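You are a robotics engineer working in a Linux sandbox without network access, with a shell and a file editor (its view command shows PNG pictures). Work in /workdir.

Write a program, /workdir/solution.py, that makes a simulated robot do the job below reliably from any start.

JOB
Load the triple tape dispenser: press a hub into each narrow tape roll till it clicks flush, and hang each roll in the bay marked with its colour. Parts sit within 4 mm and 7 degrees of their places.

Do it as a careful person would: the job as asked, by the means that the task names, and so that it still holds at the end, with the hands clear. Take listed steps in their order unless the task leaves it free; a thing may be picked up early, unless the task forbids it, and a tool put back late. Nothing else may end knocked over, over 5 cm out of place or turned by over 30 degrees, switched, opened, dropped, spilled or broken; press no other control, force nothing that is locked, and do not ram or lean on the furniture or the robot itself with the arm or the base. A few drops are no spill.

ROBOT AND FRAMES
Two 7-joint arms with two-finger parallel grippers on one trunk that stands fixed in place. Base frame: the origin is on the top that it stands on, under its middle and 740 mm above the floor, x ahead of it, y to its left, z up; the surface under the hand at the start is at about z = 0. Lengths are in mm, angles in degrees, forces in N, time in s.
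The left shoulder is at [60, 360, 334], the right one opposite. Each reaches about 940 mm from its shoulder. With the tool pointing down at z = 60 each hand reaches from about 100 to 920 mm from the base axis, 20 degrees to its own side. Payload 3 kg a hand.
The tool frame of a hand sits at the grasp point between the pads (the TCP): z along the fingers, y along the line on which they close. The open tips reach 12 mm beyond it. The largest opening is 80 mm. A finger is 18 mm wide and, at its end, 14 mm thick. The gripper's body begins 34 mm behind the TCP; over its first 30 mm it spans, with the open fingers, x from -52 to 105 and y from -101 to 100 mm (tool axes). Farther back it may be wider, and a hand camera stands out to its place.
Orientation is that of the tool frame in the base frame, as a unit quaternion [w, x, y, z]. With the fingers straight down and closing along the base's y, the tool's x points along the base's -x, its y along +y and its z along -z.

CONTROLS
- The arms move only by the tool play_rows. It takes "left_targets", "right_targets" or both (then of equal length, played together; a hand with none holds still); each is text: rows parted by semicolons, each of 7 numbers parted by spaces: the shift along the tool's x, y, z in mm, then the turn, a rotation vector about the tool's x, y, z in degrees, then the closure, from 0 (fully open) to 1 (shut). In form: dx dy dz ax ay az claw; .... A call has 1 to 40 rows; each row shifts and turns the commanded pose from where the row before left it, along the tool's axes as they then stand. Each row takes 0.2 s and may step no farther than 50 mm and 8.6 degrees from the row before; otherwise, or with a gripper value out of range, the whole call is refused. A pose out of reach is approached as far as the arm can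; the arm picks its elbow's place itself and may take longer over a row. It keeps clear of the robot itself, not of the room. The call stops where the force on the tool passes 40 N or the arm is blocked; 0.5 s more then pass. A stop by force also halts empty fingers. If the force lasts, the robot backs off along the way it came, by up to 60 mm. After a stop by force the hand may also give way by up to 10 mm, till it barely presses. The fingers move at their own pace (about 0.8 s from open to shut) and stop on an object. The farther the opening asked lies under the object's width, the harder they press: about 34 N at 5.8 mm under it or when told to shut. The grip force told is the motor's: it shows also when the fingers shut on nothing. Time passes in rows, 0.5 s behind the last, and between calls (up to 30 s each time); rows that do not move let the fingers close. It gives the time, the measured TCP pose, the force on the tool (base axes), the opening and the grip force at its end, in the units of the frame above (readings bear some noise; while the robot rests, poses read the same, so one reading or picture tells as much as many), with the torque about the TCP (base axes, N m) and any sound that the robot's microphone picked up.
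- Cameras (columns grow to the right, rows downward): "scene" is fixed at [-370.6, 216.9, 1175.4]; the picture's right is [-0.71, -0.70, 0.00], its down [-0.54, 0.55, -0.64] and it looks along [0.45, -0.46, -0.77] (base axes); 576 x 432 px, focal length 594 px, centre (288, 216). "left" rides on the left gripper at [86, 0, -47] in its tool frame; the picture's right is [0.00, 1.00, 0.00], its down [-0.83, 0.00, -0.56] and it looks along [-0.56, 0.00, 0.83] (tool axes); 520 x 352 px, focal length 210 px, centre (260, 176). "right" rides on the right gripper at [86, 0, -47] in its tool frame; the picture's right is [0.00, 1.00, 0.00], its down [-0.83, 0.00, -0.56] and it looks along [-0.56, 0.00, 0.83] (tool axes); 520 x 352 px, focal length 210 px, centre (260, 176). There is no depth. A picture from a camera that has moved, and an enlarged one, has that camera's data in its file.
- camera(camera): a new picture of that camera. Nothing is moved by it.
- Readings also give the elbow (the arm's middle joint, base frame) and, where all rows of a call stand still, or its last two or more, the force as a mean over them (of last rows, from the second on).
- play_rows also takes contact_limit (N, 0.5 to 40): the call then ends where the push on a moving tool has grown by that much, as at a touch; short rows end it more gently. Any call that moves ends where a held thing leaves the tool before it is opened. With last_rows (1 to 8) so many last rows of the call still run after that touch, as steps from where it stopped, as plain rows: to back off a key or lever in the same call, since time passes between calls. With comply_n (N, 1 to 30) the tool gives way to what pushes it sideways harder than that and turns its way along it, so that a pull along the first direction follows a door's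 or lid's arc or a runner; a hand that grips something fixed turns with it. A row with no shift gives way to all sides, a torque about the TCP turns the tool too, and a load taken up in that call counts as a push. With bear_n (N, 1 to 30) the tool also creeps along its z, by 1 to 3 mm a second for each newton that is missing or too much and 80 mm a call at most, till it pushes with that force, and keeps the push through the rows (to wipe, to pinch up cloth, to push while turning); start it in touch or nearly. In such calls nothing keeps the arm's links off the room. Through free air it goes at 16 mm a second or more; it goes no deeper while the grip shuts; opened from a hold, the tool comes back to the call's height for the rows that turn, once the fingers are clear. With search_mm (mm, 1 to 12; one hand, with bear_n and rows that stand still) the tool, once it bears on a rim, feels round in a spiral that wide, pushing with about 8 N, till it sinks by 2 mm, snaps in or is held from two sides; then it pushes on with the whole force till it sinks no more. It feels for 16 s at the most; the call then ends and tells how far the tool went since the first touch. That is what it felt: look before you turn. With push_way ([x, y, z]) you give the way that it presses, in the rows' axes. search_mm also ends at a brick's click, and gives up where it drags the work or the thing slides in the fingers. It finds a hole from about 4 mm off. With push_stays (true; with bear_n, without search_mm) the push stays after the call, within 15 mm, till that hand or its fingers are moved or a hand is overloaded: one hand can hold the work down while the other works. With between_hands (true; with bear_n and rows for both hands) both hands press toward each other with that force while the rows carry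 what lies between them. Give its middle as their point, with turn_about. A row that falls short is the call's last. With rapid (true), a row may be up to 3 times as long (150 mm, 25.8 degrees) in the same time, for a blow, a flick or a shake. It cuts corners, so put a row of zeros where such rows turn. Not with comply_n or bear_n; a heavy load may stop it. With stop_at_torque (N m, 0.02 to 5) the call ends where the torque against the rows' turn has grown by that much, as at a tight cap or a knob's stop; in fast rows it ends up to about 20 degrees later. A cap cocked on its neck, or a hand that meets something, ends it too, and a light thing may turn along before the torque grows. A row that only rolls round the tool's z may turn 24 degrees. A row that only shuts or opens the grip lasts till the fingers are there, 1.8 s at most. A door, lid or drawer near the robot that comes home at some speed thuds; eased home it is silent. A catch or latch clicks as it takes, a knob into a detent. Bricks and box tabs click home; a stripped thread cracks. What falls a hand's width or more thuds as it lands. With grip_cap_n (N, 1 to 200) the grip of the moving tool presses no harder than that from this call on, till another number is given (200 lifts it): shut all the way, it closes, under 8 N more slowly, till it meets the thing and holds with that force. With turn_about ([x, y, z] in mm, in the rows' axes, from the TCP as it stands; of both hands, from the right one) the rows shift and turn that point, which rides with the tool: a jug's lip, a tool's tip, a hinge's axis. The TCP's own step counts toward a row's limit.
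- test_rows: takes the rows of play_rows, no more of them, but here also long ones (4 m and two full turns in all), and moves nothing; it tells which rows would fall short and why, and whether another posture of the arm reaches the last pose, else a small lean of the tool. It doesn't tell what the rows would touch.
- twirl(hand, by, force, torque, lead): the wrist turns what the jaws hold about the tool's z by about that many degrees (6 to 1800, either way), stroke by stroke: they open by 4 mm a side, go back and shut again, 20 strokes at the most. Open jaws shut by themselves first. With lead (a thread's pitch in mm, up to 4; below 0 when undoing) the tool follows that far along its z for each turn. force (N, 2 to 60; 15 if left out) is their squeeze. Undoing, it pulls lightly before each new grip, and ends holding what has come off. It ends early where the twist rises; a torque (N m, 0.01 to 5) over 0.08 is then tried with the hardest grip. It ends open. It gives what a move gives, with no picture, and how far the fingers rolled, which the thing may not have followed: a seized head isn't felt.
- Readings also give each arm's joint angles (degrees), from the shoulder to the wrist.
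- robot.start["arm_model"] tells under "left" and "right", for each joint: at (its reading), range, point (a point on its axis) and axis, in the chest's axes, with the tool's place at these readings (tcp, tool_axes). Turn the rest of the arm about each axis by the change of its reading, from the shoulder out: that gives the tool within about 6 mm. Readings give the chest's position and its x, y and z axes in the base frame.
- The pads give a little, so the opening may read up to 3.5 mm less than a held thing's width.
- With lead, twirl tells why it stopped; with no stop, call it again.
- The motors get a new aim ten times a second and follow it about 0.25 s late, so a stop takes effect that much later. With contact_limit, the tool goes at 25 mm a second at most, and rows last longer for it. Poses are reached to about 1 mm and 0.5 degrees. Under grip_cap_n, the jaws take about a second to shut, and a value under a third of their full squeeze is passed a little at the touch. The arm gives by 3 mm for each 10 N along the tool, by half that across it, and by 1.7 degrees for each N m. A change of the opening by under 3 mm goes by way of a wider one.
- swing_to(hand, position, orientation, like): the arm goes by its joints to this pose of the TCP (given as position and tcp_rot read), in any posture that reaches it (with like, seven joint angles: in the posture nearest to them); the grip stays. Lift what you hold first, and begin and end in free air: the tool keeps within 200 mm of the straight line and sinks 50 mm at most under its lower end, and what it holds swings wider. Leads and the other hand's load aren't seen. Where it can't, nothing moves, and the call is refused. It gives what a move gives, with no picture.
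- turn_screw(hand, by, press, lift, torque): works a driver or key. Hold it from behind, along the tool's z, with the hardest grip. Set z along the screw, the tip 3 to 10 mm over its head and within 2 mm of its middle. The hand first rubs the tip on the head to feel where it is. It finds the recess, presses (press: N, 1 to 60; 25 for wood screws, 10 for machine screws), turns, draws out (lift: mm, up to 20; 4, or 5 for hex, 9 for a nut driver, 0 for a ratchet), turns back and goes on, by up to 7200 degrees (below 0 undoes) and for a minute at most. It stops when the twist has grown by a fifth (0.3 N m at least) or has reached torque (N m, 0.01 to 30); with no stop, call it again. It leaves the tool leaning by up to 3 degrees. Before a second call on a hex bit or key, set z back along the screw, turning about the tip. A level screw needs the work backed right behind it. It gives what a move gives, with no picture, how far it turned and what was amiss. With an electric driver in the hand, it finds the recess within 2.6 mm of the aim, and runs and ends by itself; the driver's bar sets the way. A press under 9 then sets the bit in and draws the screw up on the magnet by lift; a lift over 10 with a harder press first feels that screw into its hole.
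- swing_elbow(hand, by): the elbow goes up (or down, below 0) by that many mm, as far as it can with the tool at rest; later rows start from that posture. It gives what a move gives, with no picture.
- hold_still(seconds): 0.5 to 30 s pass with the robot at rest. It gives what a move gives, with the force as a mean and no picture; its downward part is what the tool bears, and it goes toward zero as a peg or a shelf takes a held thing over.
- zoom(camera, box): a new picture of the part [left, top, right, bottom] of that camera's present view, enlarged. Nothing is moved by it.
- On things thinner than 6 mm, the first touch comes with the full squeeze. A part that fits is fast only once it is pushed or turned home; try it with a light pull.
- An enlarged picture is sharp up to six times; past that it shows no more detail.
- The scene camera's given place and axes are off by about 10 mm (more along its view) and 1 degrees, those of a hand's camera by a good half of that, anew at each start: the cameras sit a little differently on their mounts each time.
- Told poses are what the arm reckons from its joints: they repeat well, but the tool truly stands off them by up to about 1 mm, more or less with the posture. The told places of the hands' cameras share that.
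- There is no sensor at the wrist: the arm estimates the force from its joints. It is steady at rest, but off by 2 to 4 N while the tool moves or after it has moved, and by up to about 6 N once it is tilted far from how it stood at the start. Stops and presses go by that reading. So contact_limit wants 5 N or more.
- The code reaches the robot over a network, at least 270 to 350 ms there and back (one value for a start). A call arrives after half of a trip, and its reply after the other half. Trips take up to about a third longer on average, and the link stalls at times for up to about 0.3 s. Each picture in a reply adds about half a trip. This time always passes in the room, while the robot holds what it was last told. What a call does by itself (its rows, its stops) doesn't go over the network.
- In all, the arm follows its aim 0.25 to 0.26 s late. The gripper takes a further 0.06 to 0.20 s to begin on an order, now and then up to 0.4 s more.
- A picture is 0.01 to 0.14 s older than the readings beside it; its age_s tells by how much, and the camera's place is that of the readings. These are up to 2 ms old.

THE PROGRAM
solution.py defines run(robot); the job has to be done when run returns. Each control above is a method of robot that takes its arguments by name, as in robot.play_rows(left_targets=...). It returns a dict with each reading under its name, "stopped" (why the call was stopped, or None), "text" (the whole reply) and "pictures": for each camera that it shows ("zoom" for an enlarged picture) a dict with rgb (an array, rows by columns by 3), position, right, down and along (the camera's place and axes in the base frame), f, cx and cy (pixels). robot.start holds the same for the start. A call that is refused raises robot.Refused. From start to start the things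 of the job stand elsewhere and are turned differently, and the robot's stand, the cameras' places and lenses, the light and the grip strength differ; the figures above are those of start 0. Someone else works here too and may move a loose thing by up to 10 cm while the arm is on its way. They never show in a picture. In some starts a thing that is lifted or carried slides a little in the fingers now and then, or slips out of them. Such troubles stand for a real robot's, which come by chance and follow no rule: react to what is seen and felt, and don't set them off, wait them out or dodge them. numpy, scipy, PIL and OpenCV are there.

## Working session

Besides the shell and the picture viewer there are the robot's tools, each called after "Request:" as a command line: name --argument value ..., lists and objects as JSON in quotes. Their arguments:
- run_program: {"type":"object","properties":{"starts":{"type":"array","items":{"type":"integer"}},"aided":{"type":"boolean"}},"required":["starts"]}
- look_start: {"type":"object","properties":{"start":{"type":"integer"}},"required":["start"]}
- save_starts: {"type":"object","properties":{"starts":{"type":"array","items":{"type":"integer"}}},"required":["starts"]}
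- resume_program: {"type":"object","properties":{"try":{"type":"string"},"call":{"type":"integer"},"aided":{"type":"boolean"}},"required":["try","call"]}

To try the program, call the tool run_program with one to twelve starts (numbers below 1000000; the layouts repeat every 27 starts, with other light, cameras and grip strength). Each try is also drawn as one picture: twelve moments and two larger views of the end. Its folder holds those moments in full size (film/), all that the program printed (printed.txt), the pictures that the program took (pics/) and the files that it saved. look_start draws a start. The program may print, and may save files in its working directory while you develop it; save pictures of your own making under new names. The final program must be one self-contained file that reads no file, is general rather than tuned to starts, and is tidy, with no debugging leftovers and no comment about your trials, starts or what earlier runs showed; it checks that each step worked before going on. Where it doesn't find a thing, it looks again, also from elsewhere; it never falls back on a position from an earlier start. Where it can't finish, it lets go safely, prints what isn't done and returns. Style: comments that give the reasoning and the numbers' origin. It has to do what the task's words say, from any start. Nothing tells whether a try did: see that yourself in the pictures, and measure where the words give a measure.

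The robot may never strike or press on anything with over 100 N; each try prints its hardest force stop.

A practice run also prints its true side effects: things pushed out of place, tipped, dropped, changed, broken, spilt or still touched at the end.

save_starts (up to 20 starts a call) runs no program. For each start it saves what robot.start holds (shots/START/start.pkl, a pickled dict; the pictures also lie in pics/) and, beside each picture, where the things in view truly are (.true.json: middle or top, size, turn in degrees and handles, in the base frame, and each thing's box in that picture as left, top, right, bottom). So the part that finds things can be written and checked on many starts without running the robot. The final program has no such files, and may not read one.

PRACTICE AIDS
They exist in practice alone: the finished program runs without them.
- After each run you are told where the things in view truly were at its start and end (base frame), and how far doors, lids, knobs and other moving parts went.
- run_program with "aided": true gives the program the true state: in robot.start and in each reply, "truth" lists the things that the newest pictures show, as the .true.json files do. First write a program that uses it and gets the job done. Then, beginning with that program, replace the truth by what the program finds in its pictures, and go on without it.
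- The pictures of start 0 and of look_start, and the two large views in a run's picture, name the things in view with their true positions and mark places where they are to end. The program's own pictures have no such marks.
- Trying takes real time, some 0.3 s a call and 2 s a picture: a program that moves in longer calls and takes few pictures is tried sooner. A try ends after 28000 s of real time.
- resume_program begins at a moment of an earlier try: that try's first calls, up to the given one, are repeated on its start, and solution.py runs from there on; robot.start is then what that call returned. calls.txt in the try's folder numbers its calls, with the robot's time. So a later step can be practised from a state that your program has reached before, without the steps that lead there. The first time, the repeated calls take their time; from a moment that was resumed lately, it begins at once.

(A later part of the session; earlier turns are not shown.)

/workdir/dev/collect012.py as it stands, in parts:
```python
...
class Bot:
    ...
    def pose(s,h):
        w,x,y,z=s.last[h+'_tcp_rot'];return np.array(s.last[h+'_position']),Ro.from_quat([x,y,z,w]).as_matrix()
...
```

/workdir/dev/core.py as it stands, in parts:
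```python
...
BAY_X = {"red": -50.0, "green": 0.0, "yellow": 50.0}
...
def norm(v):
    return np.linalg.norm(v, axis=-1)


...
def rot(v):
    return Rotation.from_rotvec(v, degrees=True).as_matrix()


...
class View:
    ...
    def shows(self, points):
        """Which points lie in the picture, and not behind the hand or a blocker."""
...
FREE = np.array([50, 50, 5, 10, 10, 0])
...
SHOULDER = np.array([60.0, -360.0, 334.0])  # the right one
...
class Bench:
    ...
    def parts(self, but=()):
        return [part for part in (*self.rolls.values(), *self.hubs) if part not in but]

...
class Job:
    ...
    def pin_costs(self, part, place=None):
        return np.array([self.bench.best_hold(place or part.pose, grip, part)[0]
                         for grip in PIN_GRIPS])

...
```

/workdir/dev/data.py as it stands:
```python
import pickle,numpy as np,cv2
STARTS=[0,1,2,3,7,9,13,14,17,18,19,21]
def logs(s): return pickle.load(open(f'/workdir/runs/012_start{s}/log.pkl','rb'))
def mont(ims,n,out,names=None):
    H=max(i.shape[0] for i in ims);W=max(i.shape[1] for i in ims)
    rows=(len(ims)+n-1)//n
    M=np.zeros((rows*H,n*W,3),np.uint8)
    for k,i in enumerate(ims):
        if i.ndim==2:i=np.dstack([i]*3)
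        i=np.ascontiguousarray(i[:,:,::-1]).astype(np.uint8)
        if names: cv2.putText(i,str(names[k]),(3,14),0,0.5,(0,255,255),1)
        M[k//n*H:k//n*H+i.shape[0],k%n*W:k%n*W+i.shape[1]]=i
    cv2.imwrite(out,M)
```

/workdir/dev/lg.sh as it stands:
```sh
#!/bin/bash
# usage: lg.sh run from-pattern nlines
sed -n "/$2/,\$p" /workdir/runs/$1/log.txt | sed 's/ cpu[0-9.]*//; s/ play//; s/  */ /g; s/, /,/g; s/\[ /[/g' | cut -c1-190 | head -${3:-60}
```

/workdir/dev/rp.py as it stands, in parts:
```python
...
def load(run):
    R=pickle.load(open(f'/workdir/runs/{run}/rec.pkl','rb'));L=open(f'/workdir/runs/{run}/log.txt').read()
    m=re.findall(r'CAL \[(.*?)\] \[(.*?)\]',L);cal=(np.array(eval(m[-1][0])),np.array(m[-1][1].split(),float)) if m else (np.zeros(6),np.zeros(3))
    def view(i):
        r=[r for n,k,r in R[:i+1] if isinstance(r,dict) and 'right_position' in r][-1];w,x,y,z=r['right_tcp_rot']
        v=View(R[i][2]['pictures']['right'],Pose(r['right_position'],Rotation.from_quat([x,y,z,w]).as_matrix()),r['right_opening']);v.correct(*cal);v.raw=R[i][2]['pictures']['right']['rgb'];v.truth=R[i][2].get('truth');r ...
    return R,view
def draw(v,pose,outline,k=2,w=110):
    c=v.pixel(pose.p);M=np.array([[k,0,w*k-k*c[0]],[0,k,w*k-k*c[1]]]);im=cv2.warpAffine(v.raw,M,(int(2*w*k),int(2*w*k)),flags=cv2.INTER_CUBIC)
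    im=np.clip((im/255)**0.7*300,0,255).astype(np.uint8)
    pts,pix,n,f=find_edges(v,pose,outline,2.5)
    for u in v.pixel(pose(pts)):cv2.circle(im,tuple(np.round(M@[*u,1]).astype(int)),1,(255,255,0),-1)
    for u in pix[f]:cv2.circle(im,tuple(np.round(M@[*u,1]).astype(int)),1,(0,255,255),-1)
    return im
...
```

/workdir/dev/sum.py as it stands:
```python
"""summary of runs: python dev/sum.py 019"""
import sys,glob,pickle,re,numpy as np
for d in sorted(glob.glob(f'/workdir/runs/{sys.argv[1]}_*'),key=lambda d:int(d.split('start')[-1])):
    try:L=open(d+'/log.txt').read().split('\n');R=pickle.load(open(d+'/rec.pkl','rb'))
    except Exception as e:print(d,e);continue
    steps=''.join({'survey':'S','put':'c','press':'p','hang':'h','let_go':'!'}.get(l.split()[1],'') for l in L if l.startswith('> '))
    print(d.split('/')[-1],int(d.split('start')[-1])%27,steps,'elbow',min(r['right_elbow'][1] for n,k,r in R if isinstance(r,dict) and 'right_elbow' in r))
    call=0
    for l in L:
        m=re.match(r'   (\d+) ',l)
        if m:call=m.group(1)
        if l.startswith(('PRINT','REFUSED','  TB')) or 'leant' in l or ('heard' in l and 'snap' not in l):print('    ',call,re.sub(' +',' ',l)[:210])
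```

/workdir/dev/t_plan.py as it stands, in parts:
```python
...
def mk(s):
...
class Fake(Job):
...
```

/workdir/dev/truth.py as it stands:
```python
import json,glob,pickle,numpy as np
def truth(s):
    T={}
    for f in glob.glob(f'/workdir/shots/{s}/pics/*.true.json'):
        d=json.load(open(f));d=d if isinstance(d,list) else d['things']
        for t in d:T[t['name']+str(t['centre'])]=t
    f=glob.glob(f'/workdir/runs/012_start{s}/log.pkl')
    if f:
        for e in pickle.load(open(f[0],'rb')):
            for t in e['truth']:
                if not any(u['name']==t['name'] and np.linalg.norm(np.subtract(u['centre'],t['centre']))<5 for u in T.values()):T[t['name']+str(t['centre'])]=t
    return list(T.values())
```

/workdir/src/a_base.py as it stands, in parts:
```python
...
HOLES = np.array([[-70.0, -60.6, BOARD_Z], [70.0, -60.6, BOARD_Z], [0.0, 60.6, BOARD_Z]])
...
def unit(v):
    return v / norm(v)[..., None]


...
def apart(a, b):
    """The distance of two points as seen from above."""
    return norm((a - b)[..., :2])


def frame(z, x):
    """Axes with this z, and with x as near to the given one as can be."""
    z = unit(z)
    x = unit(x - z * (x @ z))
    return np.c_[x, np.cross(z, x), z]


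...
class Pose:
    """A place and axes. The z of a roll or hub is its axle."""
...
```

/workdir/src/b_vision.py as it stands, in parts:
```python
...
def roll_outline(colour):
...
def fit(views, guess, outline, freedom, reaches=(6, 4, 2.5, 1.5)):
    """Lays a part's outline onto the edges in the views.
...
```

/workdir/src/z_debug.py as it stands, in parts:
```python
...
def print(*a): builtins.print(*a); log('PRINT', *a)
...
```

```bash
cd /workdir && python - <<'EOF'
import sys;sys.path.insert(0,'dev')
from t_plan import *
for s in (0,1,7,24,16):
    b,L=mk(s);j=Fake(b,L)
    print(s,'disp',b.dispenser.p,'board',b.board.p,[ (p.colour,p.pose.p) for p in b.parts()])
    for h in b.hubs:print('  hub',h.pose.p,j.pin_costs(h))
    for h in b.board(HOLES):
        r=min(b.rolls.values(),key=lambda r:apart(r.pose.p,h));print('  hole',h,round(apart(h,SHOULDER)),j.pin_costs(r,Pose(h+12*Z)))
EOF
```

```text
0 disp [ 322. -369.    0.] board [ 264. -643.    0.] [('red', array([ 341., -743.,   24.])), ('green', array([ 108., -695.,   21.])), ('yellow', array([ 132., -533.,   20.])), (None, array([ 454., -171.,   21.])), (None, array([ 129., -137.,   21.])), (None, array([ 253., -214.,   24.]))]
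  hub [ 454. -171.   21.] [  7.  19.  21.  28.  40.   8.   9. 104.]
  hub [ 129. -137.   21.] [inf inf inf 13. 18. inf inf 36.]
  hub [ 253. -214.   24.] [inf inf 19. 13. 18. inf 17. 29.]
  hole [ 222. -560.   12.] 258 [inf inf 10. 12. 18. inf 16. 28.]
  hole [ 188. -696.   12.] 360 [ 0.  4.  8. 12. 18.  4. 10. 28.]
  hole [ 323. -658.   12.] 397 [ 0.  4.  8. 12. 18.  4.  8. 28.]
1 disp [ 266. -153.    0.] board [ 341. -462.    0.] [('red', array([ 373., -588.,   24.])), ('green', array([ 196., -554.,   21.])), ('yellow', array([ 262., -374.,   24.])), (None, array([194., 107.,  24.])), (None, array([293.,  62.,  24.])), (None, array([205.,   0.,  24.]))]
  hub [194. 107.  24.] [ 0.  4.  8. 12. 18.  4.  9. 28.]
  hub [293.  62.  24.] [ 0.  4.  8. 12. 18.  4.  8. 28.]
  hub [205.   0.  24.] [ 6.  6.  9. 12. 22. 10. 24. inf]
  hole [ 284. -389.   12.] 226 [inf inf inf 14. 18. inf inf 29.]
  hole [ 277. -529.   12.] 275 [inf inf  9. 12. 19. inf 15. 28.]
  hole [ 402. -465.   12.] 357 [ 0.  4.  8. 13. 18.  4. 10. 28.]
7 disp [ 282. -351.    0.] board [ 264. -598.    0.] [('red', array([ 331., -535.,   24.])), ('green', array([ 169., -732.,   21.])), ('yellow', array([ 124., -535.,   21.])), (None, array([267., -95.,  24.])), (None, array([ 461., -258.,   21.])), (None, array([ 267., -203.,   24.]))]
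  hub [267. -95.  24.] [ 2.  4.  8. 12. 18.  4. 12. 28.]
  hub [ 461. -258.   21.] [ 13.  25.  24.  79.  81.  12.  11. 147.]
  hub [ 267. -203.   24.] [inf inf 11. 12. 22. inf 26. 40.]
  hole [ 202. -529.   12.] 221 [inf inf inf 14. 18. inf inf 29.]
  hole [ 205. -669.   12.] 341 [ 1.  4.  8. 12. 18.  5. 12. 28.]
  hole [ 325. -597.   12.] 355 [ 0.  4.  8. 12. 18.  4. 12. 28.]
24 disp [ 291. -322.    0.] board [ 270. -605.    0.] [('red', array([ 361., -585.,   24.])), ('green', array([ 171., -738.,   21.])), ('yellow', array([ 200., -544.,   24.])), (None, array([245., -52.,  24.])), (None, array([ 335., -114.,   24.])), (None, array([ 237., -160.,   24.]))]
  hub [245. -52.  24.] [ 0.  4.  8. 12. 18.  4. 10. 28.]
  hub [ 335. -114.   24.] [ 0.  4.  8. 12. 18.  4. 12. 28.]
  hub [ 237. -160.   24.] [inf inf 11. 12. 19. inf 25. inf]
  hole [ 200. -544.   12.] 231 [inf inf inf 13. 18. inf inf 29.]
  hole [ 220. -683.   12.] 360 [ 0.  4.  8. 12. 18.  4. 10. 28.]
  hole [ 330. -597.   12.] 359 [ 0.  4.  8. 12. 18.  4. 12. 28.]
16 disp [ 289. -376.    0.] board [ 271. -638.    0.] [('red', array([ 358., -706.,   24.])), ('green', array([ 144., -753.,   21.])), ('yellow', array([ 226., -556.,   24.])), (None, array([239., -72.,  24.])), (None, array([ 328., -133.,   24.])), (None, array([ 230., -179.,   24.]))]
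  hub [239. -72.  24.] [ 1.  4.  8. 12. 20.  4. 13. 28.]
  hub [ 328. -133.   24.] [ 0.  4.  8. 12. 18.  4. 10. 28.]
  hub [ 230. -179.   24.] [inf inf 11. 12. 20. inf 27. 29.]
  hole [ 226. -557.   12.] 258 [inf inf 10. 12. 18. inf 16. 28.]
  hole [ 197. -694.   12.] 361 [ 0.  4.  8. 12. 18.  4. 12. 28.]
  hole [ 330. -651.   12.] 397 [ 0.  4.  8. 12. 18.  4. 12. 28.]
```

Request:
run_program --starts '[0,2,7]' --aided true

```text
start 0: the program ran to its end; ended at 466 s after 248 calls; force stops 0; side effects: none; picture: runs/020_start0/film.png
truly, at the start (base frame, mm): triple tape dispenser middle [322.0, -369.0, 46.0], turned -93.0 degrees; narrow red tape roll middle [341.0, -743.0, 24.0], turned -157.0 degrees; narrow green tape roll middle [108.0, -695.0, 21.0], turned 140.0 degrees; narrow yellow tape roll middle [132.0, -533.0, 20.0], turned 171.0 degrees; tape hub middle [454.0, -171.0, 21.0], turned -79.0 degrees; tape hub middle [129.0, -137.0, 21.0], turned 93.0 degrees; tape hub middle [253.0, -214.0, 24.0], turned 90.0 degrees; tape loading leaflet middle [614.0, -370.0, 133.0], turned -90.0 degrees; steel roller middle [300.0, 13.0, 23.0], turned 90.0 degrees; steel roller middle [300.0, 75.0, 23.0], turned 90.0 degrees; hub board middle [300.0, -160.0, 6.0], turned -90.0 degrees; roller board middle [300.0, 75.0, 7.0], turned -90.0 degrees; rubber roller middle [300.0, 137.0, 23.0], turned 90.0 degrees; thumb nut middle [450.0, 245.0, 8.0], turned 90.0 degrees; tape roll board middle [264.0, -643.0, 6.0], turned -104.0 degrees
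truly, at the end (base frame, mm): triple tape dispenser middle [393.0, -410.0, 46.0], turned -90.0 degrees; narrow red tape roll middle [427.0, -361.0, 70.0], turned -1.0 degrees; narrow green tape roll middle [427.0, -410.0, 70.0], turned 0.0 degrees; narrow yellow tape roll middle [428.0, -461.0, 70.0], turned 180.0 degrees; tape hub middle [427.0, -410.0, 70.0], turned 0.0 degrees; tape hub middle [428.0, -461.0, 70.0], turned 180.0 degrees; tape hub middle [427.0, -361.0, 70.0], turned 179.0 degrees; tape loading leaflet middle [614.0, -370.0, 133.0], turned -90.0 degrees; hub board middle [300.0, -160.0, 6.0], turned -90.0 degrees; tape roll board middle [264.0, -643.0, 6.0], turned -104.0 degrees
Setback: the dispenser has been moved
Setback: the yellow roll does not hang in its bay

start 2: the program ran to its end; ended at 63 s after 29 calls; force stops 0; side effects: none; picture: runs/020_start2/film.png
truly, at the start (base frame, mm): triple tape dispenser middle [268.0, 19.0, 46.0], turned -87.0 degrees; narrow red tape roll middle [465.0, -282.0, 24.0], turned 6.0 degrees; narrow green tape roll middle [330.0, -408.0, 20.0], turned -56.0 degrees; narrow yellow tape roll middle [288.0, -182.0, 24.0], turned -162.0 degrees; tape hub middle [257.0, 318.0, 24.0], turned 78.0 degrees; tape hub middle [337.0, 245.0, 24.0], turned 78.0 degrees; tape hub middle [234.0, 212.0, 24.0], turned 78.0 degrees; tape loading leaflet middle [614.0, 30.0, 133.0], turned -90.0 degrees; steel roller middle [300.0, 413.0, 23.0], turned 90.0 degrees; tape roll board middle [357.0, -243.0, 6.0], turned -82.0 degrees; hub board middle [292.0, 255.0, 6.0], turned -102.0 degrees; steel roller middle [300.0, 475.0, 23.0], turned 90.0 degrees; roller board middle [300.0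, 475.0, 7.0], turned -90.0 degrees; rubber roller middle [300.0, 537.0, 23.0], turned 90.0 degrees
truly, at the end (base frame, mm): triple tape dispenser middle [268.0, 19.0, 46.0], turned -87.0 degrees; narrow red tape roll middle [465.0, -282.0, 24.0], turned 6.0 degrees; narrow yellow tape roll middle [288.0, -182.0, 24.0], turned -162.0 degrees; tape hub middle [257.0, 318.0, 24.0], turned 78.0 degrees; tape hub middle [337.0, 245.0, 24.0], turned 78.0 degrees; tape hub middle [234.0, 212.0, 24.0], turned 78.0 degrees; hub board middle [292.0, 255.0, 6.0], turned -102.0 degrees; steel roller middle [300.0, 413.0, 23.0], turned 90.0 degrees; steel roller middle [300.0, 475.0, 23.0], turned 90.0 degrees; tape loading leaflet middle [614.0, 30.0, 133.0], turned -90.0 degrees; roller board middle [300.0, 475.0, 7.0], turned -90.0 degrees
CRASH AttributeError("'NoneType' object has no attribute 'p'")

start 7: the program ran to its end; ended at 485 s after 261 calls; force stops 0; side effects: none; picture: runs/020_start7/film.png
truly, at the start (base frame, mm): triple tape dispenser middle [282.0, -351.0, 46.0], turned -90.0 degrees; narrow red tape roll middle [331.0, -535.0, 24.0], turned -104.0 degrees; narrow green tape roll middle [169.0, -732.0, 21.0], turned -91.0 degrees; narrow yellow tape roll middle [124.0, -535.0, 21.0], turned 56.0 degrees; tape hub middle [267.0, -95.0, 24.0], turned 90.0 degrees; tape hub middle [461.0, -258.0, 21.0], turned 179.0 degrees; tape hub middle [267.0, -203.0, 24.0], turned 90.0 degrees; steel roller middle [300.0, 13.0, 23.0], turned 90.0 degrees; hub board middle [314.0, -149.0, 6.0], turned -90.0 degrees; tape loading leaflet middle [615.0, -397.0, 133.0], turned -91.0 degrees; steel roller middle [300.0, 75.0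, 23.0], turned 90.0 degrees; tape roll board middle [264.0, -598.0, 6.0], turned -89.0 degrees; roller board middle [300.0, 75.0, 7.0], turned -90.0 degrees; rubber roller middle [300.0, 137.0, 23.0], turned 90.0 degrees; thumb nut middle [450.0, 245.0, 8.0], turned 90.0 degrees
truly, at the end (base frame, mm): triple tape dispenser middle [282.0, -351.0, 46.0], turned -90.0 degrees; narrow red tape roll middle [317.0, -302.0, 70.0], turned -1.0 degrees; narrow green tape roll middle [317.0, -350.0, 70.0], turned -180.0 degrees; narrow yellow tape roll middle [316.0, -401.0, 70.0], turned -180.0 degrees; tape hub middle [317.0, -302.0, 70.0], turned 179.0 degrees; tape hub middle [317.0, -350.0, 70.0], turned -180.0 degrees; tape hub middle [316.0, -401.0, 70.0], turned -180.0 degrees; hub board middle [314.0, -149.0, 6.0], turned -90.0 degrees; tape loading leaflet middle [615.0, -397.0, 133.0], turned -91.0 degrees; steel roller middle [300.0, 13.0, 23.0], turned 90.0 degrees
Setback: the right hand did not get there (stopped in row 5 (right hand): the held thing left the tool; the commanded pose is now the measured one)
```

```bash
cd /workdir; python dev/sum.py 020; dev/lg.sh 020_start2 '> survey' 40
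```

```text
020_start0 0 Scccp!pppchchch!S elbow -564.9
     77 PRINT Setback: the dispenser has been moved
     161  161 jaws play r t314.3 cpu0.0 [323.0, -663.9, 109.7] F [0, -1, 2] op 23.8 q [-46, 3, -3, 155, 6, 23, -32] ['heard: pop']
     241 PRINT Setback: the yellow roll does not hang in its bay
020_start2 2 S elbow -428.1
     29  TB run:1581 try: _run(spy)
     29  TB run:1503 job.survey(() if job.calibration else job.begin(shift), shift)
     29  TB survey:1145 if count and not (missing := self.gather(seen, thorough=count > 1)):
     29  TB gather:1167 part.pose = self.search(part, views)
     29  TB _fmt:1526 if isinstance(a, Part): return f'{a.colour or "hub"}{a.pose.p}t{a.pose.tilt:.1f}'
     29 PRINT CRASH AttributeError("'NoneType' object has no attribute 'p'")
020_start7 7 Scccppp!SchchchS elbow -552.0
     140 PRINT Setback: the right hand did not get there (stopped in row 5 (right hand): the held thing left the tool; the commanded pose is now the measured one)
     245  245 jaws play r t458.3 cpu0.0 [225.7, -542.1, 103.6] F [0, 1, 1] op 23.9 q [-55, -5, 13, 164, -10, 50, -14] ['heard: pop']
> survey [V,V,V,V,V,V] 0
 19 go r t39.4 [250.8,-63.0,231.7] F [-1,0,0] op 80.0 q [61,-28,-2,164,-11,39,-118] 
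 20 go r t42.2 [284.2,-113.7,255.7] F [-1,1,0] op 80.0 q [46,-33,7,163,-13,51,-81] 
 21 go r t45.1 [308.7,-166.8,278.7] F [-1,0,1] op 80.0 q [34,-32,12,157,-10,66,-50] 
 22 go r t48.0 [325.2,-218.7,302.0] F [-2,0,0] op 80.0 q [22,-28,11,148,-5,82,-22] 
 23 go r t50.5 [329.9,-260.6,319.5] F [-1,-2,2] op 80.0 q [13,-26,7,144,2,91,-2] 
 24 camera
 25 go r t54.9 [339.2,69.2,319.1] F [0,-4,0] op 80.0 q [33,15,27,100,-5,97,5] 
 26 travel swin r t56.7 [340.2,69.4,320.1] F [-1,-3,-1] op 80.0 q [56,14,1,100,0,97,0] 
 27 camera
> gather {}
< gather = [a hub] grip None
 28 go r t62.0 [257.0,163.5,320.3] F [0,-2,2] op 80.0 q [59,8,2,111,29,74,60] 
 29 camera
> gather {}
 TB run:1581 try: _run(spy)
 TB run:1503 job.survey(() if job.calibration else job.begin(shift),shift)
 TB survey:1145 if count and not (missing := self.gather(seen,thorough=count > 1)):
 TB gather:1167 part.pose = self.search(part,views)
 TB _fmt:1526 if isinstance(a,Part): return f'{a.colour or "hub"}{a.pose.p}t{a.pose.tilt:.1f}'
PRINT CRASH AttributeError("'NoneType' object has no attribute 'p'")
```

View /workdir/runs/020_start0/film.png

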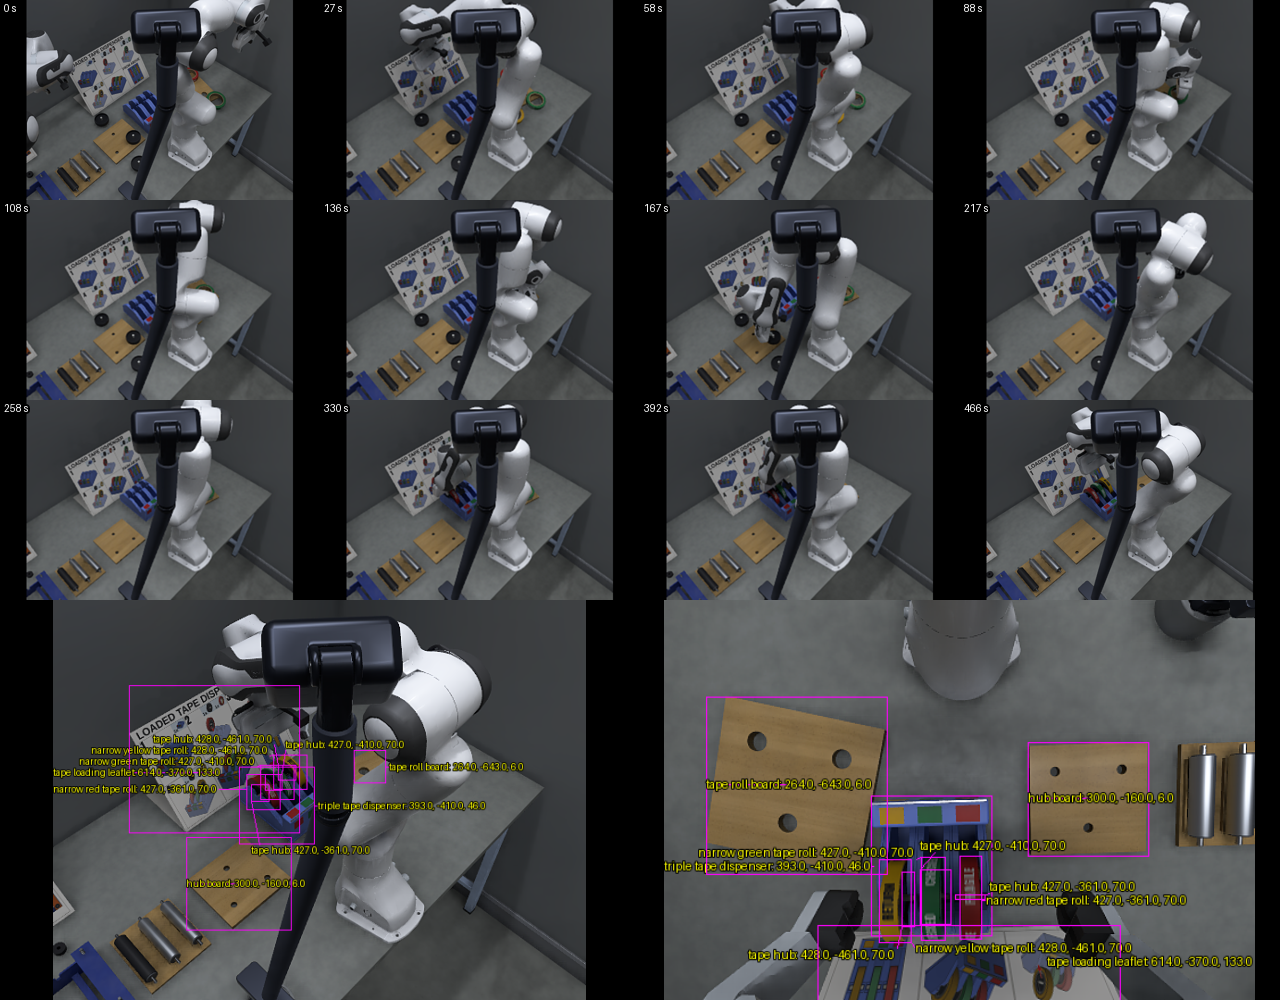

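```bash
cd /workdir && grep -n "heard" runs/020_start0/log.txt runs/020_start7/log.txt | cut -c1-200; dev/lg.sh 020_start0 '^   140 ' 75
```

```text
runs/020_start0/log.txt:175:   95 push_home play r t190.4 cpu0.0 [321.9, -657.5, 42.3] F [-5, 3, 20] op 8.8 q [-45, 20, -4, 141, 3, 40, -1] ['heard: snap']
runs/020_start0/log.txt:219:   115 push_home play r t229.3 cpu0.0 [188.3, -698.2, 41.0] F [0, 5, 21] op 9.1 q [-68, 14, 0, 158, 3, 14, -2] ['heard: snap']
runs/020_start0/log.txt:264:   135 push_home play r t269.5 cpu0.0 [221.3, -560.3, 43.6] F [-3, 3, 20] op 9.1 q [-41, 12, -11, 157, 10, 46, -1] ['heard: snap']
runs/020_start0/log.txt:315:   161 jaws play r t314.3 cpu0.0 [323.0, -663.9, 109.7] F [0, -1, 2] op 23.8 q [-46, 3, -3, 155, 6, 23, -32] ['heard: pop']
runs/020_start0/log.txt:319:   163 go play r t319.7 cpu0.1 [390.6, -323.7, 270.3] F [1, -1, -1] op 23.8 q [-17, -38, 24, 161, 18, 55, -8] ['heard: snap']
runs/020_start7/log.txt:161:   88 feel play r t175.7 cpu0.0 [325.0, -597.4, 42.9] F [3, 0, 2] op 9.1 q [-39, 13, -2, 162, 3, 6, -4] ['heard: snap']
runs/020_start7/log.txt:206:   108 feel play r t212.9 cpu0.0 [205.1, -670.0, 42.0] F [1, 0, 4] op 9.1 q [-65, 12, -1, 164, -6, 6, 0] ['heard: snap', "stopped in row 11 (right hand): the force on the t
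runs/020_start7/log.txt:253:   129 push_home play r t255.0 cpu0.0 [203.9, -529.4, 43.2] F [-3, 3, 19] op 8.8 q [-47, 9, -2, 163, 1, 42, 0] ['heard: snap']
runs/020_start7/log.txt:477:   245 jaws play r t458.3 cpu0.0 [225.7, -542.1, 103.6] F [0, 1, 1] op 23.9 q [-55, -5, 13, 164, -10, 50, -14] ['heard: pop']
runs/020_start7/log.txt:494:   253 feel play r t472.6 cpu0.0 [333.8, -400.2, 113.8] F [1, 0, 2] op 23.9 q [-4, -8, -3, 165, -6, 44, -3] ['heard: snap', "stopped in row 18 (right hand): the force on th
 140 camera
 TRUE narrow yellow tape roll [221.0,-560.0,24.0] 83.0 0
 TRUE tape hub [221.0,-560.0,24.0] -17.0 0
 fit find 1 outline [P[322.4 -657.7 23.8]t0.7,0.98]
 fit find 1 outline [P[322.4 -657.7 24. ]t0.0,0.97]
 141 go r t278.2 [329.0,-666.0,90.3] F [0,-2,1] op 28.0 q [-39,27,-10,121,5,78,-3] 
 142 camera
 fit grasp 2 outline [P[322.5 -657.7 23.4]t1.7,0.96]
 fit grasp 2 outline [P[322.4 -657.8 24. ]t0.0,0.97]
 fit grasp 1 outline [P[322.5 -657.8 23.2]t0.1,1.00]
 143 go r t279.9 [322.5,-657.5,74.2] F [0,-2,2] op 28.0 q [-39,28,-10,123,5,75,-3] 
 144 feel r t281.9 [322.5,-657.8,44.2] F [0,-2,2] op 28.0 q [-39,32,-10,122,6,72,-4] 
 145 jaws r t283.1 [322.4,-657.9,44.4] F [-1,-2,2] op 8.8 q [-39,32,-10,122,6,72,-4] 
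< grasp red[322.4 -657.8 24. ]t0.0 = None grip P[-14.4 0. 14.5]t45.0
 146 go r t285.0 [329.2,-665.5,90.4] F [0,-1,1] op 8.8 q [-39,27,-10,121,5,78,-3] 
> put P[322.5 -657. 66. ]t90.0
 147 go r t293.1 [310.7,-686.4,111.6] F [0,0,0] op 8.8 q [-67,18,2,133,34,67,-156] 
 148 camera
 TRUE narrow red tape roll [319.0,-667.0,110.0] -22.0 90
 TRUE tape hub [319.0,-667.0,110.0] 157.0 90
> check_grip V
 fit check_grip 1 outline [P[318.5 -666. 110.4]t88.5,0.83]
< check_grip = None grip P[-14.9 0.4 15.7]t44.0
 149 go r t294.6 [314.7,-676.7,91.7] F [0,-2,0] op 8.8 q [-66,20,2,133,36,65,-157] 
 150 feel r t296.6 [314.5,-677.2,65.7] F [0,-1,0] op 8.8 q [-67,24,3,132,36,63,-159] 
 151 jaws r t298.1 [314.4,-677.2,65.8] F [0,0,3] op 27.6 q [-67,24,3,132,36,63,-159] 
 152 go r t299.4 [295.9,-719.6,76.7] F [0,0,2] op 27.6 q [-69,26,0,126,33,68,-159] 
< put = None grip None
> grasp red[322.5 -657.1 65.8]t89.6 P[0. 0. 50.8]t90.0
 153 jaws r t300.9 [296.1,-719.3,76.5] F [0,-1,2] op 49.7 q [-69,26,0,126,33,68,-159] 
 154 go r t305.0 [322.3,-658.2,251.0] F [0,-2,1] op 49.7 q [-74,-22,26,152,12,48,-35] 
 155 travel swin r t306.8 [321.4,-658.1,251.3] F [1,0,1] op 49.7 q [-48,-20,-1,152,0,47,-26] 
 156 camera
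 TRUE narrow red tape roll [323.0,-660.0,63.0] -21.0 94
 TRUE tape hub [323.0,-660.0,63.0] 161.0 94
 fit find 1 outline [P[324.7 -663. 51.4]t87.7,0.85]
 fit find 1 outline [P[324.3 -664.1 54. ]t90.0,0.75]
 157 go r t309.0 [324.5,-663.4,154.6] F [0,-1,0] op 49.7 q [-47,-5,-2,156,0,30,-26] 
 158 camera
 fit grasp 2 outline [P[323.7 -662. 59.2]t87.6,0.78]
 fit grasp 1 outline [P[323.6 -661.9 59.4]t87.6,0.79]
 159 go r t310.7 [322.8,-666.2,140.7] F [0,-1,2] op 49.7 q [-46,-2,-3,155,4,28,-30] 
 160 feel r t312.9 [323.1,-663.5,109.5] F [1,0,2] op 49.7 q [-46,3,-3,155,6,22,-33] 
 161 jaws r t314.3 [323.0,-663.9,109.7] F [0,-1,2] op 23.8 q [-46,3,-3,155,6,23,-32] ['heard: pop']
< grasp red[323.7 -662. 59.2]t87.6 = None grip P[0. -0.2 50.6]t89.8
 162 go r t316.0 [322.4,-664.5,159.8] F [1,-1,-1] op 23.8 q [-46,-6,-4,155,4,32,-30] 
> hang red[323.7 -662. 59.2]t87.6
 163 go r t319.7 [390.6,-323.7,270.3] F [1,-1,-1] op 23.8 q [-17,-38,24,161,18,55,-8] ['heard: snap']
 164 travel swin r t321.4 [391.8,-324.1,270.1] F [-1,0,0] op 23.8 q [6,-35,0,161,0,53,6] 
 165 camera
 TRUE narrow red tape roll [391.0,-324.0,224.0] 0.0 90
 TRUE tape hub [391.0,-324.0,224.0] -179.0 90
 166 go r t323.2 [428.1,-360.1,231.4] F [1,0,-1] op 23.8 q [3,-23,-3,159,-1,44,1] 
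 167 camera
 TRUE narrow red tape roll [426.0,-360.0,185.0] 0.0 91
 TRUE tape hub [426.0,-360.0,185.0] -180.0 91
> check_grip V
 fit check_grip 1 outline [P[427.1 -359.6 183.9]t89.7,0.75]
< check_grip = None grip P[0.8 1.1 46.8]t89.9
 168 go r t324.9 [427.6,-361.1,201.2] F [0,-1,0] op 23.8 q [3,-19,-3,161,-2,38,2] 
 169 feel r t329.6 [428.5,-361.2,116.5] F [0,-1,2] op 23.8 q [3,-3,-3,162,0,20,1] ["stopped in row 18 (right hand): the force on the tool changed by as much as was asked; the commanded pose 
 170 jaws r t330.8 [428.6,-361.2,116.5] F [0,-2,1] op 30.8 q [3,-3,-3,162,0,21,0] 
 171 go r t332.4 [427.4,-361.3,165.4] F [1,0,0] op 30.8 q [2,-12,-3,162,-1,31,2] 
 172 camera
 TRUE narrow red tape roll [427.0,-361.0,70.0] -1.0 90
 TRUE tape hub [427.0,-361.0,70.0] 179.0 90
 fit hanging 1 outline [P[426.2 -360. 70.8]t89.5,0.73]
< hang red[426.2 -360. 70.8]t89.5 = None grip None
> grasp green[188. -696.1 24. ]t0.0 P[-14.5 0. 14.5]t45.0
 173 jaws r t335.5 [427.5,-361.3,165.8] F [0,0,0] op 28.0 q [2,-12,-3,162,-1,31,2] 
 174 go r t339.5 [211.4,-761.8,149.9] F [0,-1,2] op 28.0 q [-38,27,-33,116,11,88,-10] 
 175 travel swin r t341.5 [212.2,-762.8,150.1] F [-1,0,2] op 28.0 q [-68,23,-1,116,1,86,0] 
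 176 camera
 fit find 1 outline [P[188.7 -697.8 22.9]t0.5,1.00]
 fit find 1 outline [P[188.7 -698. 24. ]t0.0,1.00]
```

```bash
cd /workdir && for r in 020_start0 020_start7; do grep -E "TRUE narrow.* [5-6][0-9].0\]|^> put.*t90|^< grasp.*50\.|^< check_grip.*t(89|90|88)" runs/$r/log.txt | sed 's/  */ /g'; echo; done; dev/lg.sh 020_start7 '^   132 ' 40
```

```text
> put P[ 322.5 -657. 66. ]t90.0
 TRUE narrow red tape roll [323.0, -660.0, 63.0] -21.0 94
< grasp red[ 323.7 -662. 59.2]t87.6 = None grip P[ 0. -0.2 50.6]t89.8
< check_grip = None grip P[ 0.8 1.1 46.8]t89.9
> put P[ 188.2 -696.5 66. ]t90.0
 TRUE narrow green tape roll [188.0, -696.0, 64.0] -67.0 89
< check_grip = None grip P[ 0.2 0.9 48.6]t89.5
> put P[ 221.2 -560.4 66. ]t90.0
 TRUE narrow yellow tape roll [223.0, -561.0, 63.0] 158.0 92
< grasp yellow[ 223. -561.2 58.9]t87.8 = None grip P[ 0.1 0. 50.4]t89.7
< check_grip = None grip P[ 1.3 -0.1 46.6]t89.5

> put P[ 324.1 -596.8 66. ]t90.0
 TRUE narrow red tape roll [324.0, -596.0, 63.0] 0.0 90
< check_grip = None grip P[ 1.8 0.3 43.3]t89.9
> put P[ 203.7 -668.2 66. ]t90.0
 TRUE narrow green tape roll [205.0, -670.0, 64.0] 112.0 90
< grasp green[ 203. -670.4 60.7]t88.7 = None grip P[-0.3 -0.6 50.6]t89.8
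< check_grip = None grip P[ 0.2 0. 48.6]t89.0
> put P[ 202.1 -528.2 66. ]t90.0
 TRUE narrow yellow tape roll [205.0, -530.0, 63.0] 157.0 94
< grasp yellow[ 202.4 -531.2 59.8]t87.6 = None grip P[ 0. -0.1 50.8]t90.0
< check_grip = None grip P[ 1.5 0.1 47.2]t89.1

 132 go r t258.7 [209.7,-535.4,90.9] F [1,1,0] op 27.9 q [-47,0,-3,162,0,53,0] 
< push_home yellow[203. -529.1 24. ]t0.0 = None grip None
< press hub[202.7 -528.8 23.8]t0.0 yellow[203. -529.1 24. ]t0.0 = None grip None
> grasp red[324. -597.3 24. ]t0.0 P[-14.5 0. 14.5]t45.0
 133 go r t261.9 [378.4,-643.6,149.5] F [1,0,1] op 27.9 q [-42,23,0,117,-1,86,-1] 
 134 camera
 TRUE narrow yellow tape roll [204.0,-529.0,24.0] 66.0 0
 TRUE tape hub [204.0,-529.0,24.0] -30.0 0
 fit find 1 outline [P[324.3 -598.4 23.5]t0.1,0.99]
 fit find 1 outline [P[324.4 -598.5 24. ]t0.0,0.95]
 135 go r t264.0 [332.4,-605.6,90.5] F [-1,0,-1] op 27.9 q [-41,22,0,130,-1,74,-1] 
 136 camera
 fit grasp 2 outline [P[324.5 -598.3 23. ]t1.9,0.96]
 fit grasp 2 outline [P[324.5 -598.4 24. ]t0.0,0.84]
 fit grasp 1 outline [P[324.5 -598.1 22.8]t0.1,0.97]
 137 go r t265.7 [324.1,-599.0,74.0] F [1,0,1] op 27.9 q [-41,23,0,131,-1,71,-1] 
 138 feel r t267.7 [324.6,-598.8,44.6] F [1,0,-1] op 27.9 q [-43,27,2,130,-2,67,0] 
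 139 jaws r t269.1 [324.5,-598.5,44.7] F [0,0,2] op 8.7 q [-43,27,2,131,-2,67,0] 
< grasp red[324.5 -598.4 24. ]t0.0 = None grip P[-14.5 0.1 14.7]t44.7
 140 go r t271.3 [333.4,-604.8,90.6] F [-2,-2,1] op 0.0 q [-43,22,1,130,-2,73,0] ['stopped in row 5 (right hand): the held thing left the tool; the commanded pose is now the measured one']
PRINT Setback: the right hand did not get there (stopped in row 5 (right hand): the held thing left the tool; the commanded pose is now the measured one)
> let_go
 141 g hold r t273.1 [333.3,-604.8,90.5] F [-1,-2,0] op 0.0 q [-43,22,1,130,-2,73,0] 
 142 jaws r t274.3 [333.4,-604.8,90.5] F [-1,-1,0] op 8.1 q [-43,22,1,130,-2,73,0] 
 143 go r t275.8 [340.8,-611.2,135.9] F [1,-1,3] op 8.1 q [-42,17,1,128,-1,80,0] 
< let_go = None grip None
> survey [] 30
 144 go r t277.8 [360.0,-591.0,319.8] F [1,0,1] op 8.1 q [-40,-9,2,129,0,91,0] 
 145 jaws r t279.4 [360.1,-591.0,319.8] F [1,0,1] op 80.0 q [-40,-9,2,128,0,91,0] 
 146 camera
 TRUE narrow red tape roll [325.0,-599.0,24.0] -158.0 0
 TRUE tape hub [325.0,-599.0,24.0] -6.0 0
 147 go r t283.4 [369.5,-261.1,320.0] F [0,1,0] op 80.0 q [-12,-21,28,138,6,91,-8] 
 148 travel swin r t285.3 [370.2,-261.1,320.4] F [2,0,2] op 80.0 q [17,-19,1,138,0,91,0] 
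 149 camera
> gather {}
< gather = [] grip None
< survey = None grip None
 BENCH [red[324.5 -598.9 24. ]t0.0,green[204.9 -671. 24. ]t0.0,yellow[203.9 -529.5 24. ]t0.0] P[281.9 -351.5 0. ]t0.0 P[263.5 -597.5 0. ]t0.0 {'yellow','red','green'}
> grasp red[324.5 -598.9 24. ]t0.0 P[-14.5 0. 14.5]t45.0
```

```bash
cd /workdir && dev/lg.sh 020_start0 '^   236 ' 22; python - <<'EOF'
import sys;sys.path.insert(0,'dev')
from rp import *
ims=[];lab=[]
R,view=load('020_start0')
cams=[i for i,(n,k,r) in enumerate(R) if n=='camera']
print(cams)
for i,c in ((156,'red'),(158,'red')):
    v=view(i);p,s=fit([v],Pose([323,-660,63],frame(unit(np.array([np.cos(np.radians(69)),np.sin(np.radians(69)),0])),Z)),roll_outline(c),np.array([0,50,50,20,10,0]))
    print(p.p,p.tilt,s);ims.append(draw(v,p,roll_outline(c),k=2.5,w=110));lab.append(i)
v=view(241);p=Pose([428,-461,70],frame(Y,Z));ims.append(draw(v,p,roll_outline('yellow'),k=1.7,w=162)[:550,:550]);lab.append(241)
mont(ims,3,'/tmp/a.png',lab)
EOF
```

```text
 236 camera
 TRUE narrow yellow tape roll [425.0,-461.0,183.0] -179.0 90
 TRUE tape hub [425.0,-461.0,183.0] 180.0 90
> check_grip V
 fit check_grip 1 outline [P[425.8 -461.1 182.9]t89.1,0.72]
< check_grip = None grip P[1.3 -0.1 46.6]t89.5
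 237 go r t445.4 [427.9,-460.1,201.5] F [0,-1,0] op 23.8 q [-12,-16,-4,158,-1,39,-14] 
 238 feel r t450.2 [429.5,-461.5,116.4] F [0,-1,1] op 23.8 q [-11,-1,-4,159,1,21,-16] ["stopped in row 18 (right hand): the force on the tool changed by as much as was asked; the commanded p
 239 jaws r t451.9 [429.5,-461.5,116.4] F [0,-2,0] op 30.8 q [-11,-1,-4,159,1,21,-16] 
 240 go r t453.6 [429.1,-461.8,166.2] F [1,-1,0] op 30.8 q [-11,-10,-4,159,-1,31,-15] 
 241 camera
 TRUE narrow yellow tape roll [428.0,-461.0,70.0] 180.0 90
 TRUE tape hub [428.0,-461.0,70.0] 180.0 90
 fit hanging 1 outline [P[431.1 -461.6 67.1]t89.9,0.90]
PRINT Setback: the yellow roll does not hang in its bay
> let_go
 242 g hold r t456.0 [429.1,-461.9,166.0] F [0,0,1] op 30.8 q [-11,-10,-4,159,-1,31,-15] 
 243 jaws r t457.2 [429.1,-461.9,166.0] F [1,0,1] op 38.8 q [-11,-10,-4,159,-1,31,-15] 
< let_go = None grip None
> survey [] -20
 244 go r t460.0 [309.3,-700.7,319.2] F [1,-1,1] op 38.8 q [-32,-2,-22,120,0,92,0] 
 245 jaws r t461.4 [309.2,-700.6,318.8] F [2,-1,1] op 80.1 q [-32,-2,-22,120,0,92,0] 
[10, 12, 14, 16, 19, 21, 24, 26, 30, 32, 38, 44, 46, 52, 58, 60, 66, 74, 77, 81, 83, 90, 92, 101, 103, 110, 112, 121, 123, 130, 132, 140, 142, 148, 156, 158, 165, 167, 172, 176, 178, 184, 192, 194, 200, 202, 207, 210, 212, 218, 225, 227, 234, 236, 241, 246, 248]
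[ 322.7 -662.8   63. ] 88.74939088802132 0.6666666666666666
[ 323.9 -659.    63. ] 84.99278921238611 0.7575757575757576
```

View /tmp/a.png

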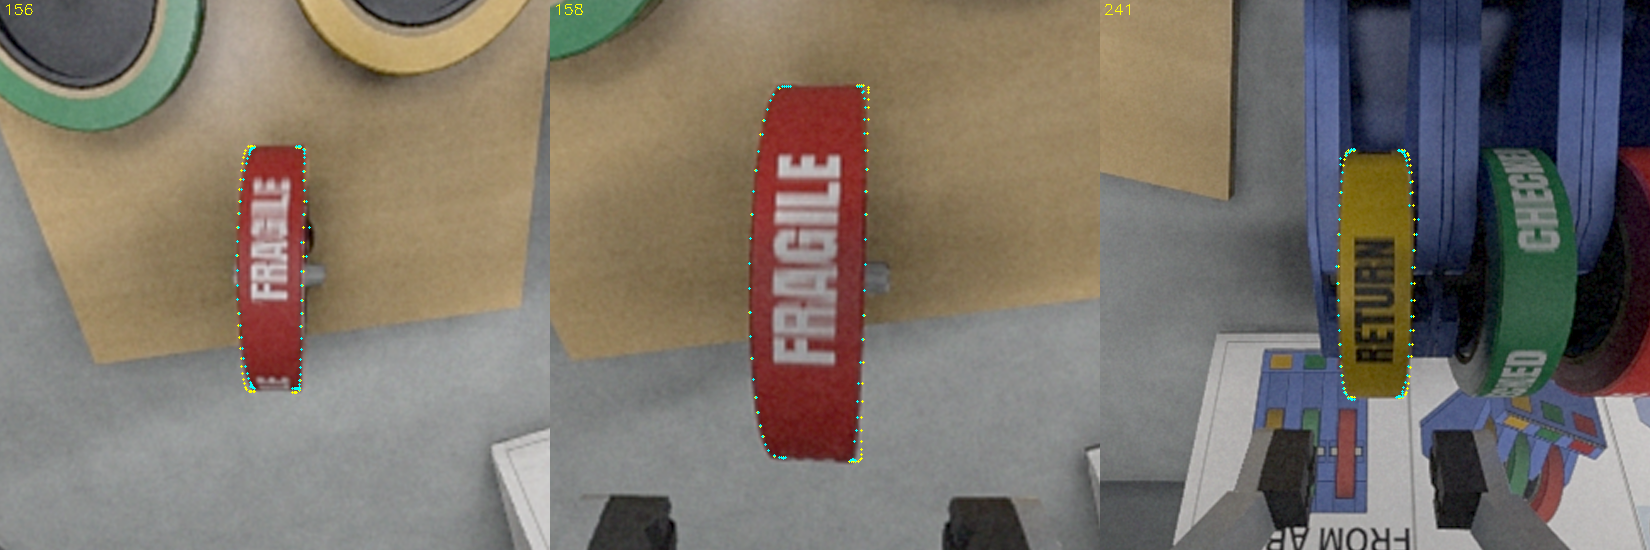

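```bash
cd /workdir && cat > dev/t_up.py <<'EOF'
import sys;sys.path.insert(0,'/workdir/dev')
from rp import *
import core
cases=[]
for run in ('020_start0','020_start7'):
    R,view=load(run)
    for i,(n,k,r) in enumerate(R):
        if n!='camera' or i<140:continue
        v=None
        for t in r['truth']:
            if 'narrow' in t['name'] and abs(t['tilt']-90)<6:
                v=v or view(i);c=t['name'].split()[1];p=np.array(t['centre'])
                if norm(v.eye.p-p)<270 and v.shows(p+40*Z) and unit(v.eye.p-p)[2]>0.5:
                    best=max((fit([v],Pose(p,frame(rot(a*Z)[:,0],Z)),roll_outline(c),np.array([1,1,1,20,10,0]),(4,2.5,1.5)) for a in range(0,180,10)),key=lambda x:x[1])
                    if best[1]>0.5:cases.append((run,i,c,v,Pose(p,best[0].R)))
print(len(cases))
for half,rad,ch in ((12,54,.7),(11.6,54,.7),(11.3,54,.7),(11.5,54,.2),(11.2,54,.2),(11.5,53.6,.2),(11.2,53.6,.2)):
    core.HALF=half;core.ROLL_R=rad;core.ROLL_CHAMFER=(ch,ch);E={c:[] for c in BAY_X};S=[]
    for run,i,c,v,p in cases:
        q,s=fit([v],p,roll_outline(c),FREE);E[c].append(100*(norm(q.p-v.eye.p)/norm(p.p-v.eye.p)-1));S.append(s)
    print(half,rad,ch,{c:(round(np.mean(e),1),round(np.std(e),1)) for c,e in E.items()},round(np.mean(S),3))
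EOF
python dev/t_up.py
```

```text
39
12 54 0.7 {'red': (np.float64(0.6), np.float64(0.8)), 'green': (np.float64(0.7), np.float64(0.6)), 'yellow': (np.float64(1.3), np.float64(0.8))} 0.766
11.6 54 0.7 {'red': (np.float64(0.3), np.float64(0.8)), 'green': (np.float64(0.6), np.float64(0.5)), 'yellow': (np.float64(0.3), np.float64(0.5))} 0.81
11.3 54 0.7 {'red': (np.float64(0.1), np.float64(1.1)), 'green': (np.float64(0.5), np.float64(0.5)), 'yellow': (np.float64(0.0), np.float64(0.4))} 0.759
11.5 54 0.2 {'red': (np.float64(0.5), np.float64(0.9)), 'green': (np.float64(0.6), np.float64(0.6)), 'yellow': (np.float64(0.3), np.float64(0.4))} 0.761
11.2 54 0.2 {'red': (np.float64(0.1), np.float64(1.3)), 'green': (np.float64(0.6), np.float64(0.6)), 'yellow': (np.float64(0.1), np.float64(0.4))} 0.737
11.5 53.6 0.2 {'red': (np.float64(-0.3), np.float64(0.8)), 'green': (np.float64(-0.1), np.float64(0.6)), 'yellow': (np.float64(-0.3), np.float64(0.5))} 0.776
11.2 53.6 0.2 {'red': (np.float64(-0.4), np.float64(1.0)), 'green': (np.float64(-0.1), np.float64(0.6)), 'yellow': (np.float64(-0.6), np.float64(0.4))} 0.749
```

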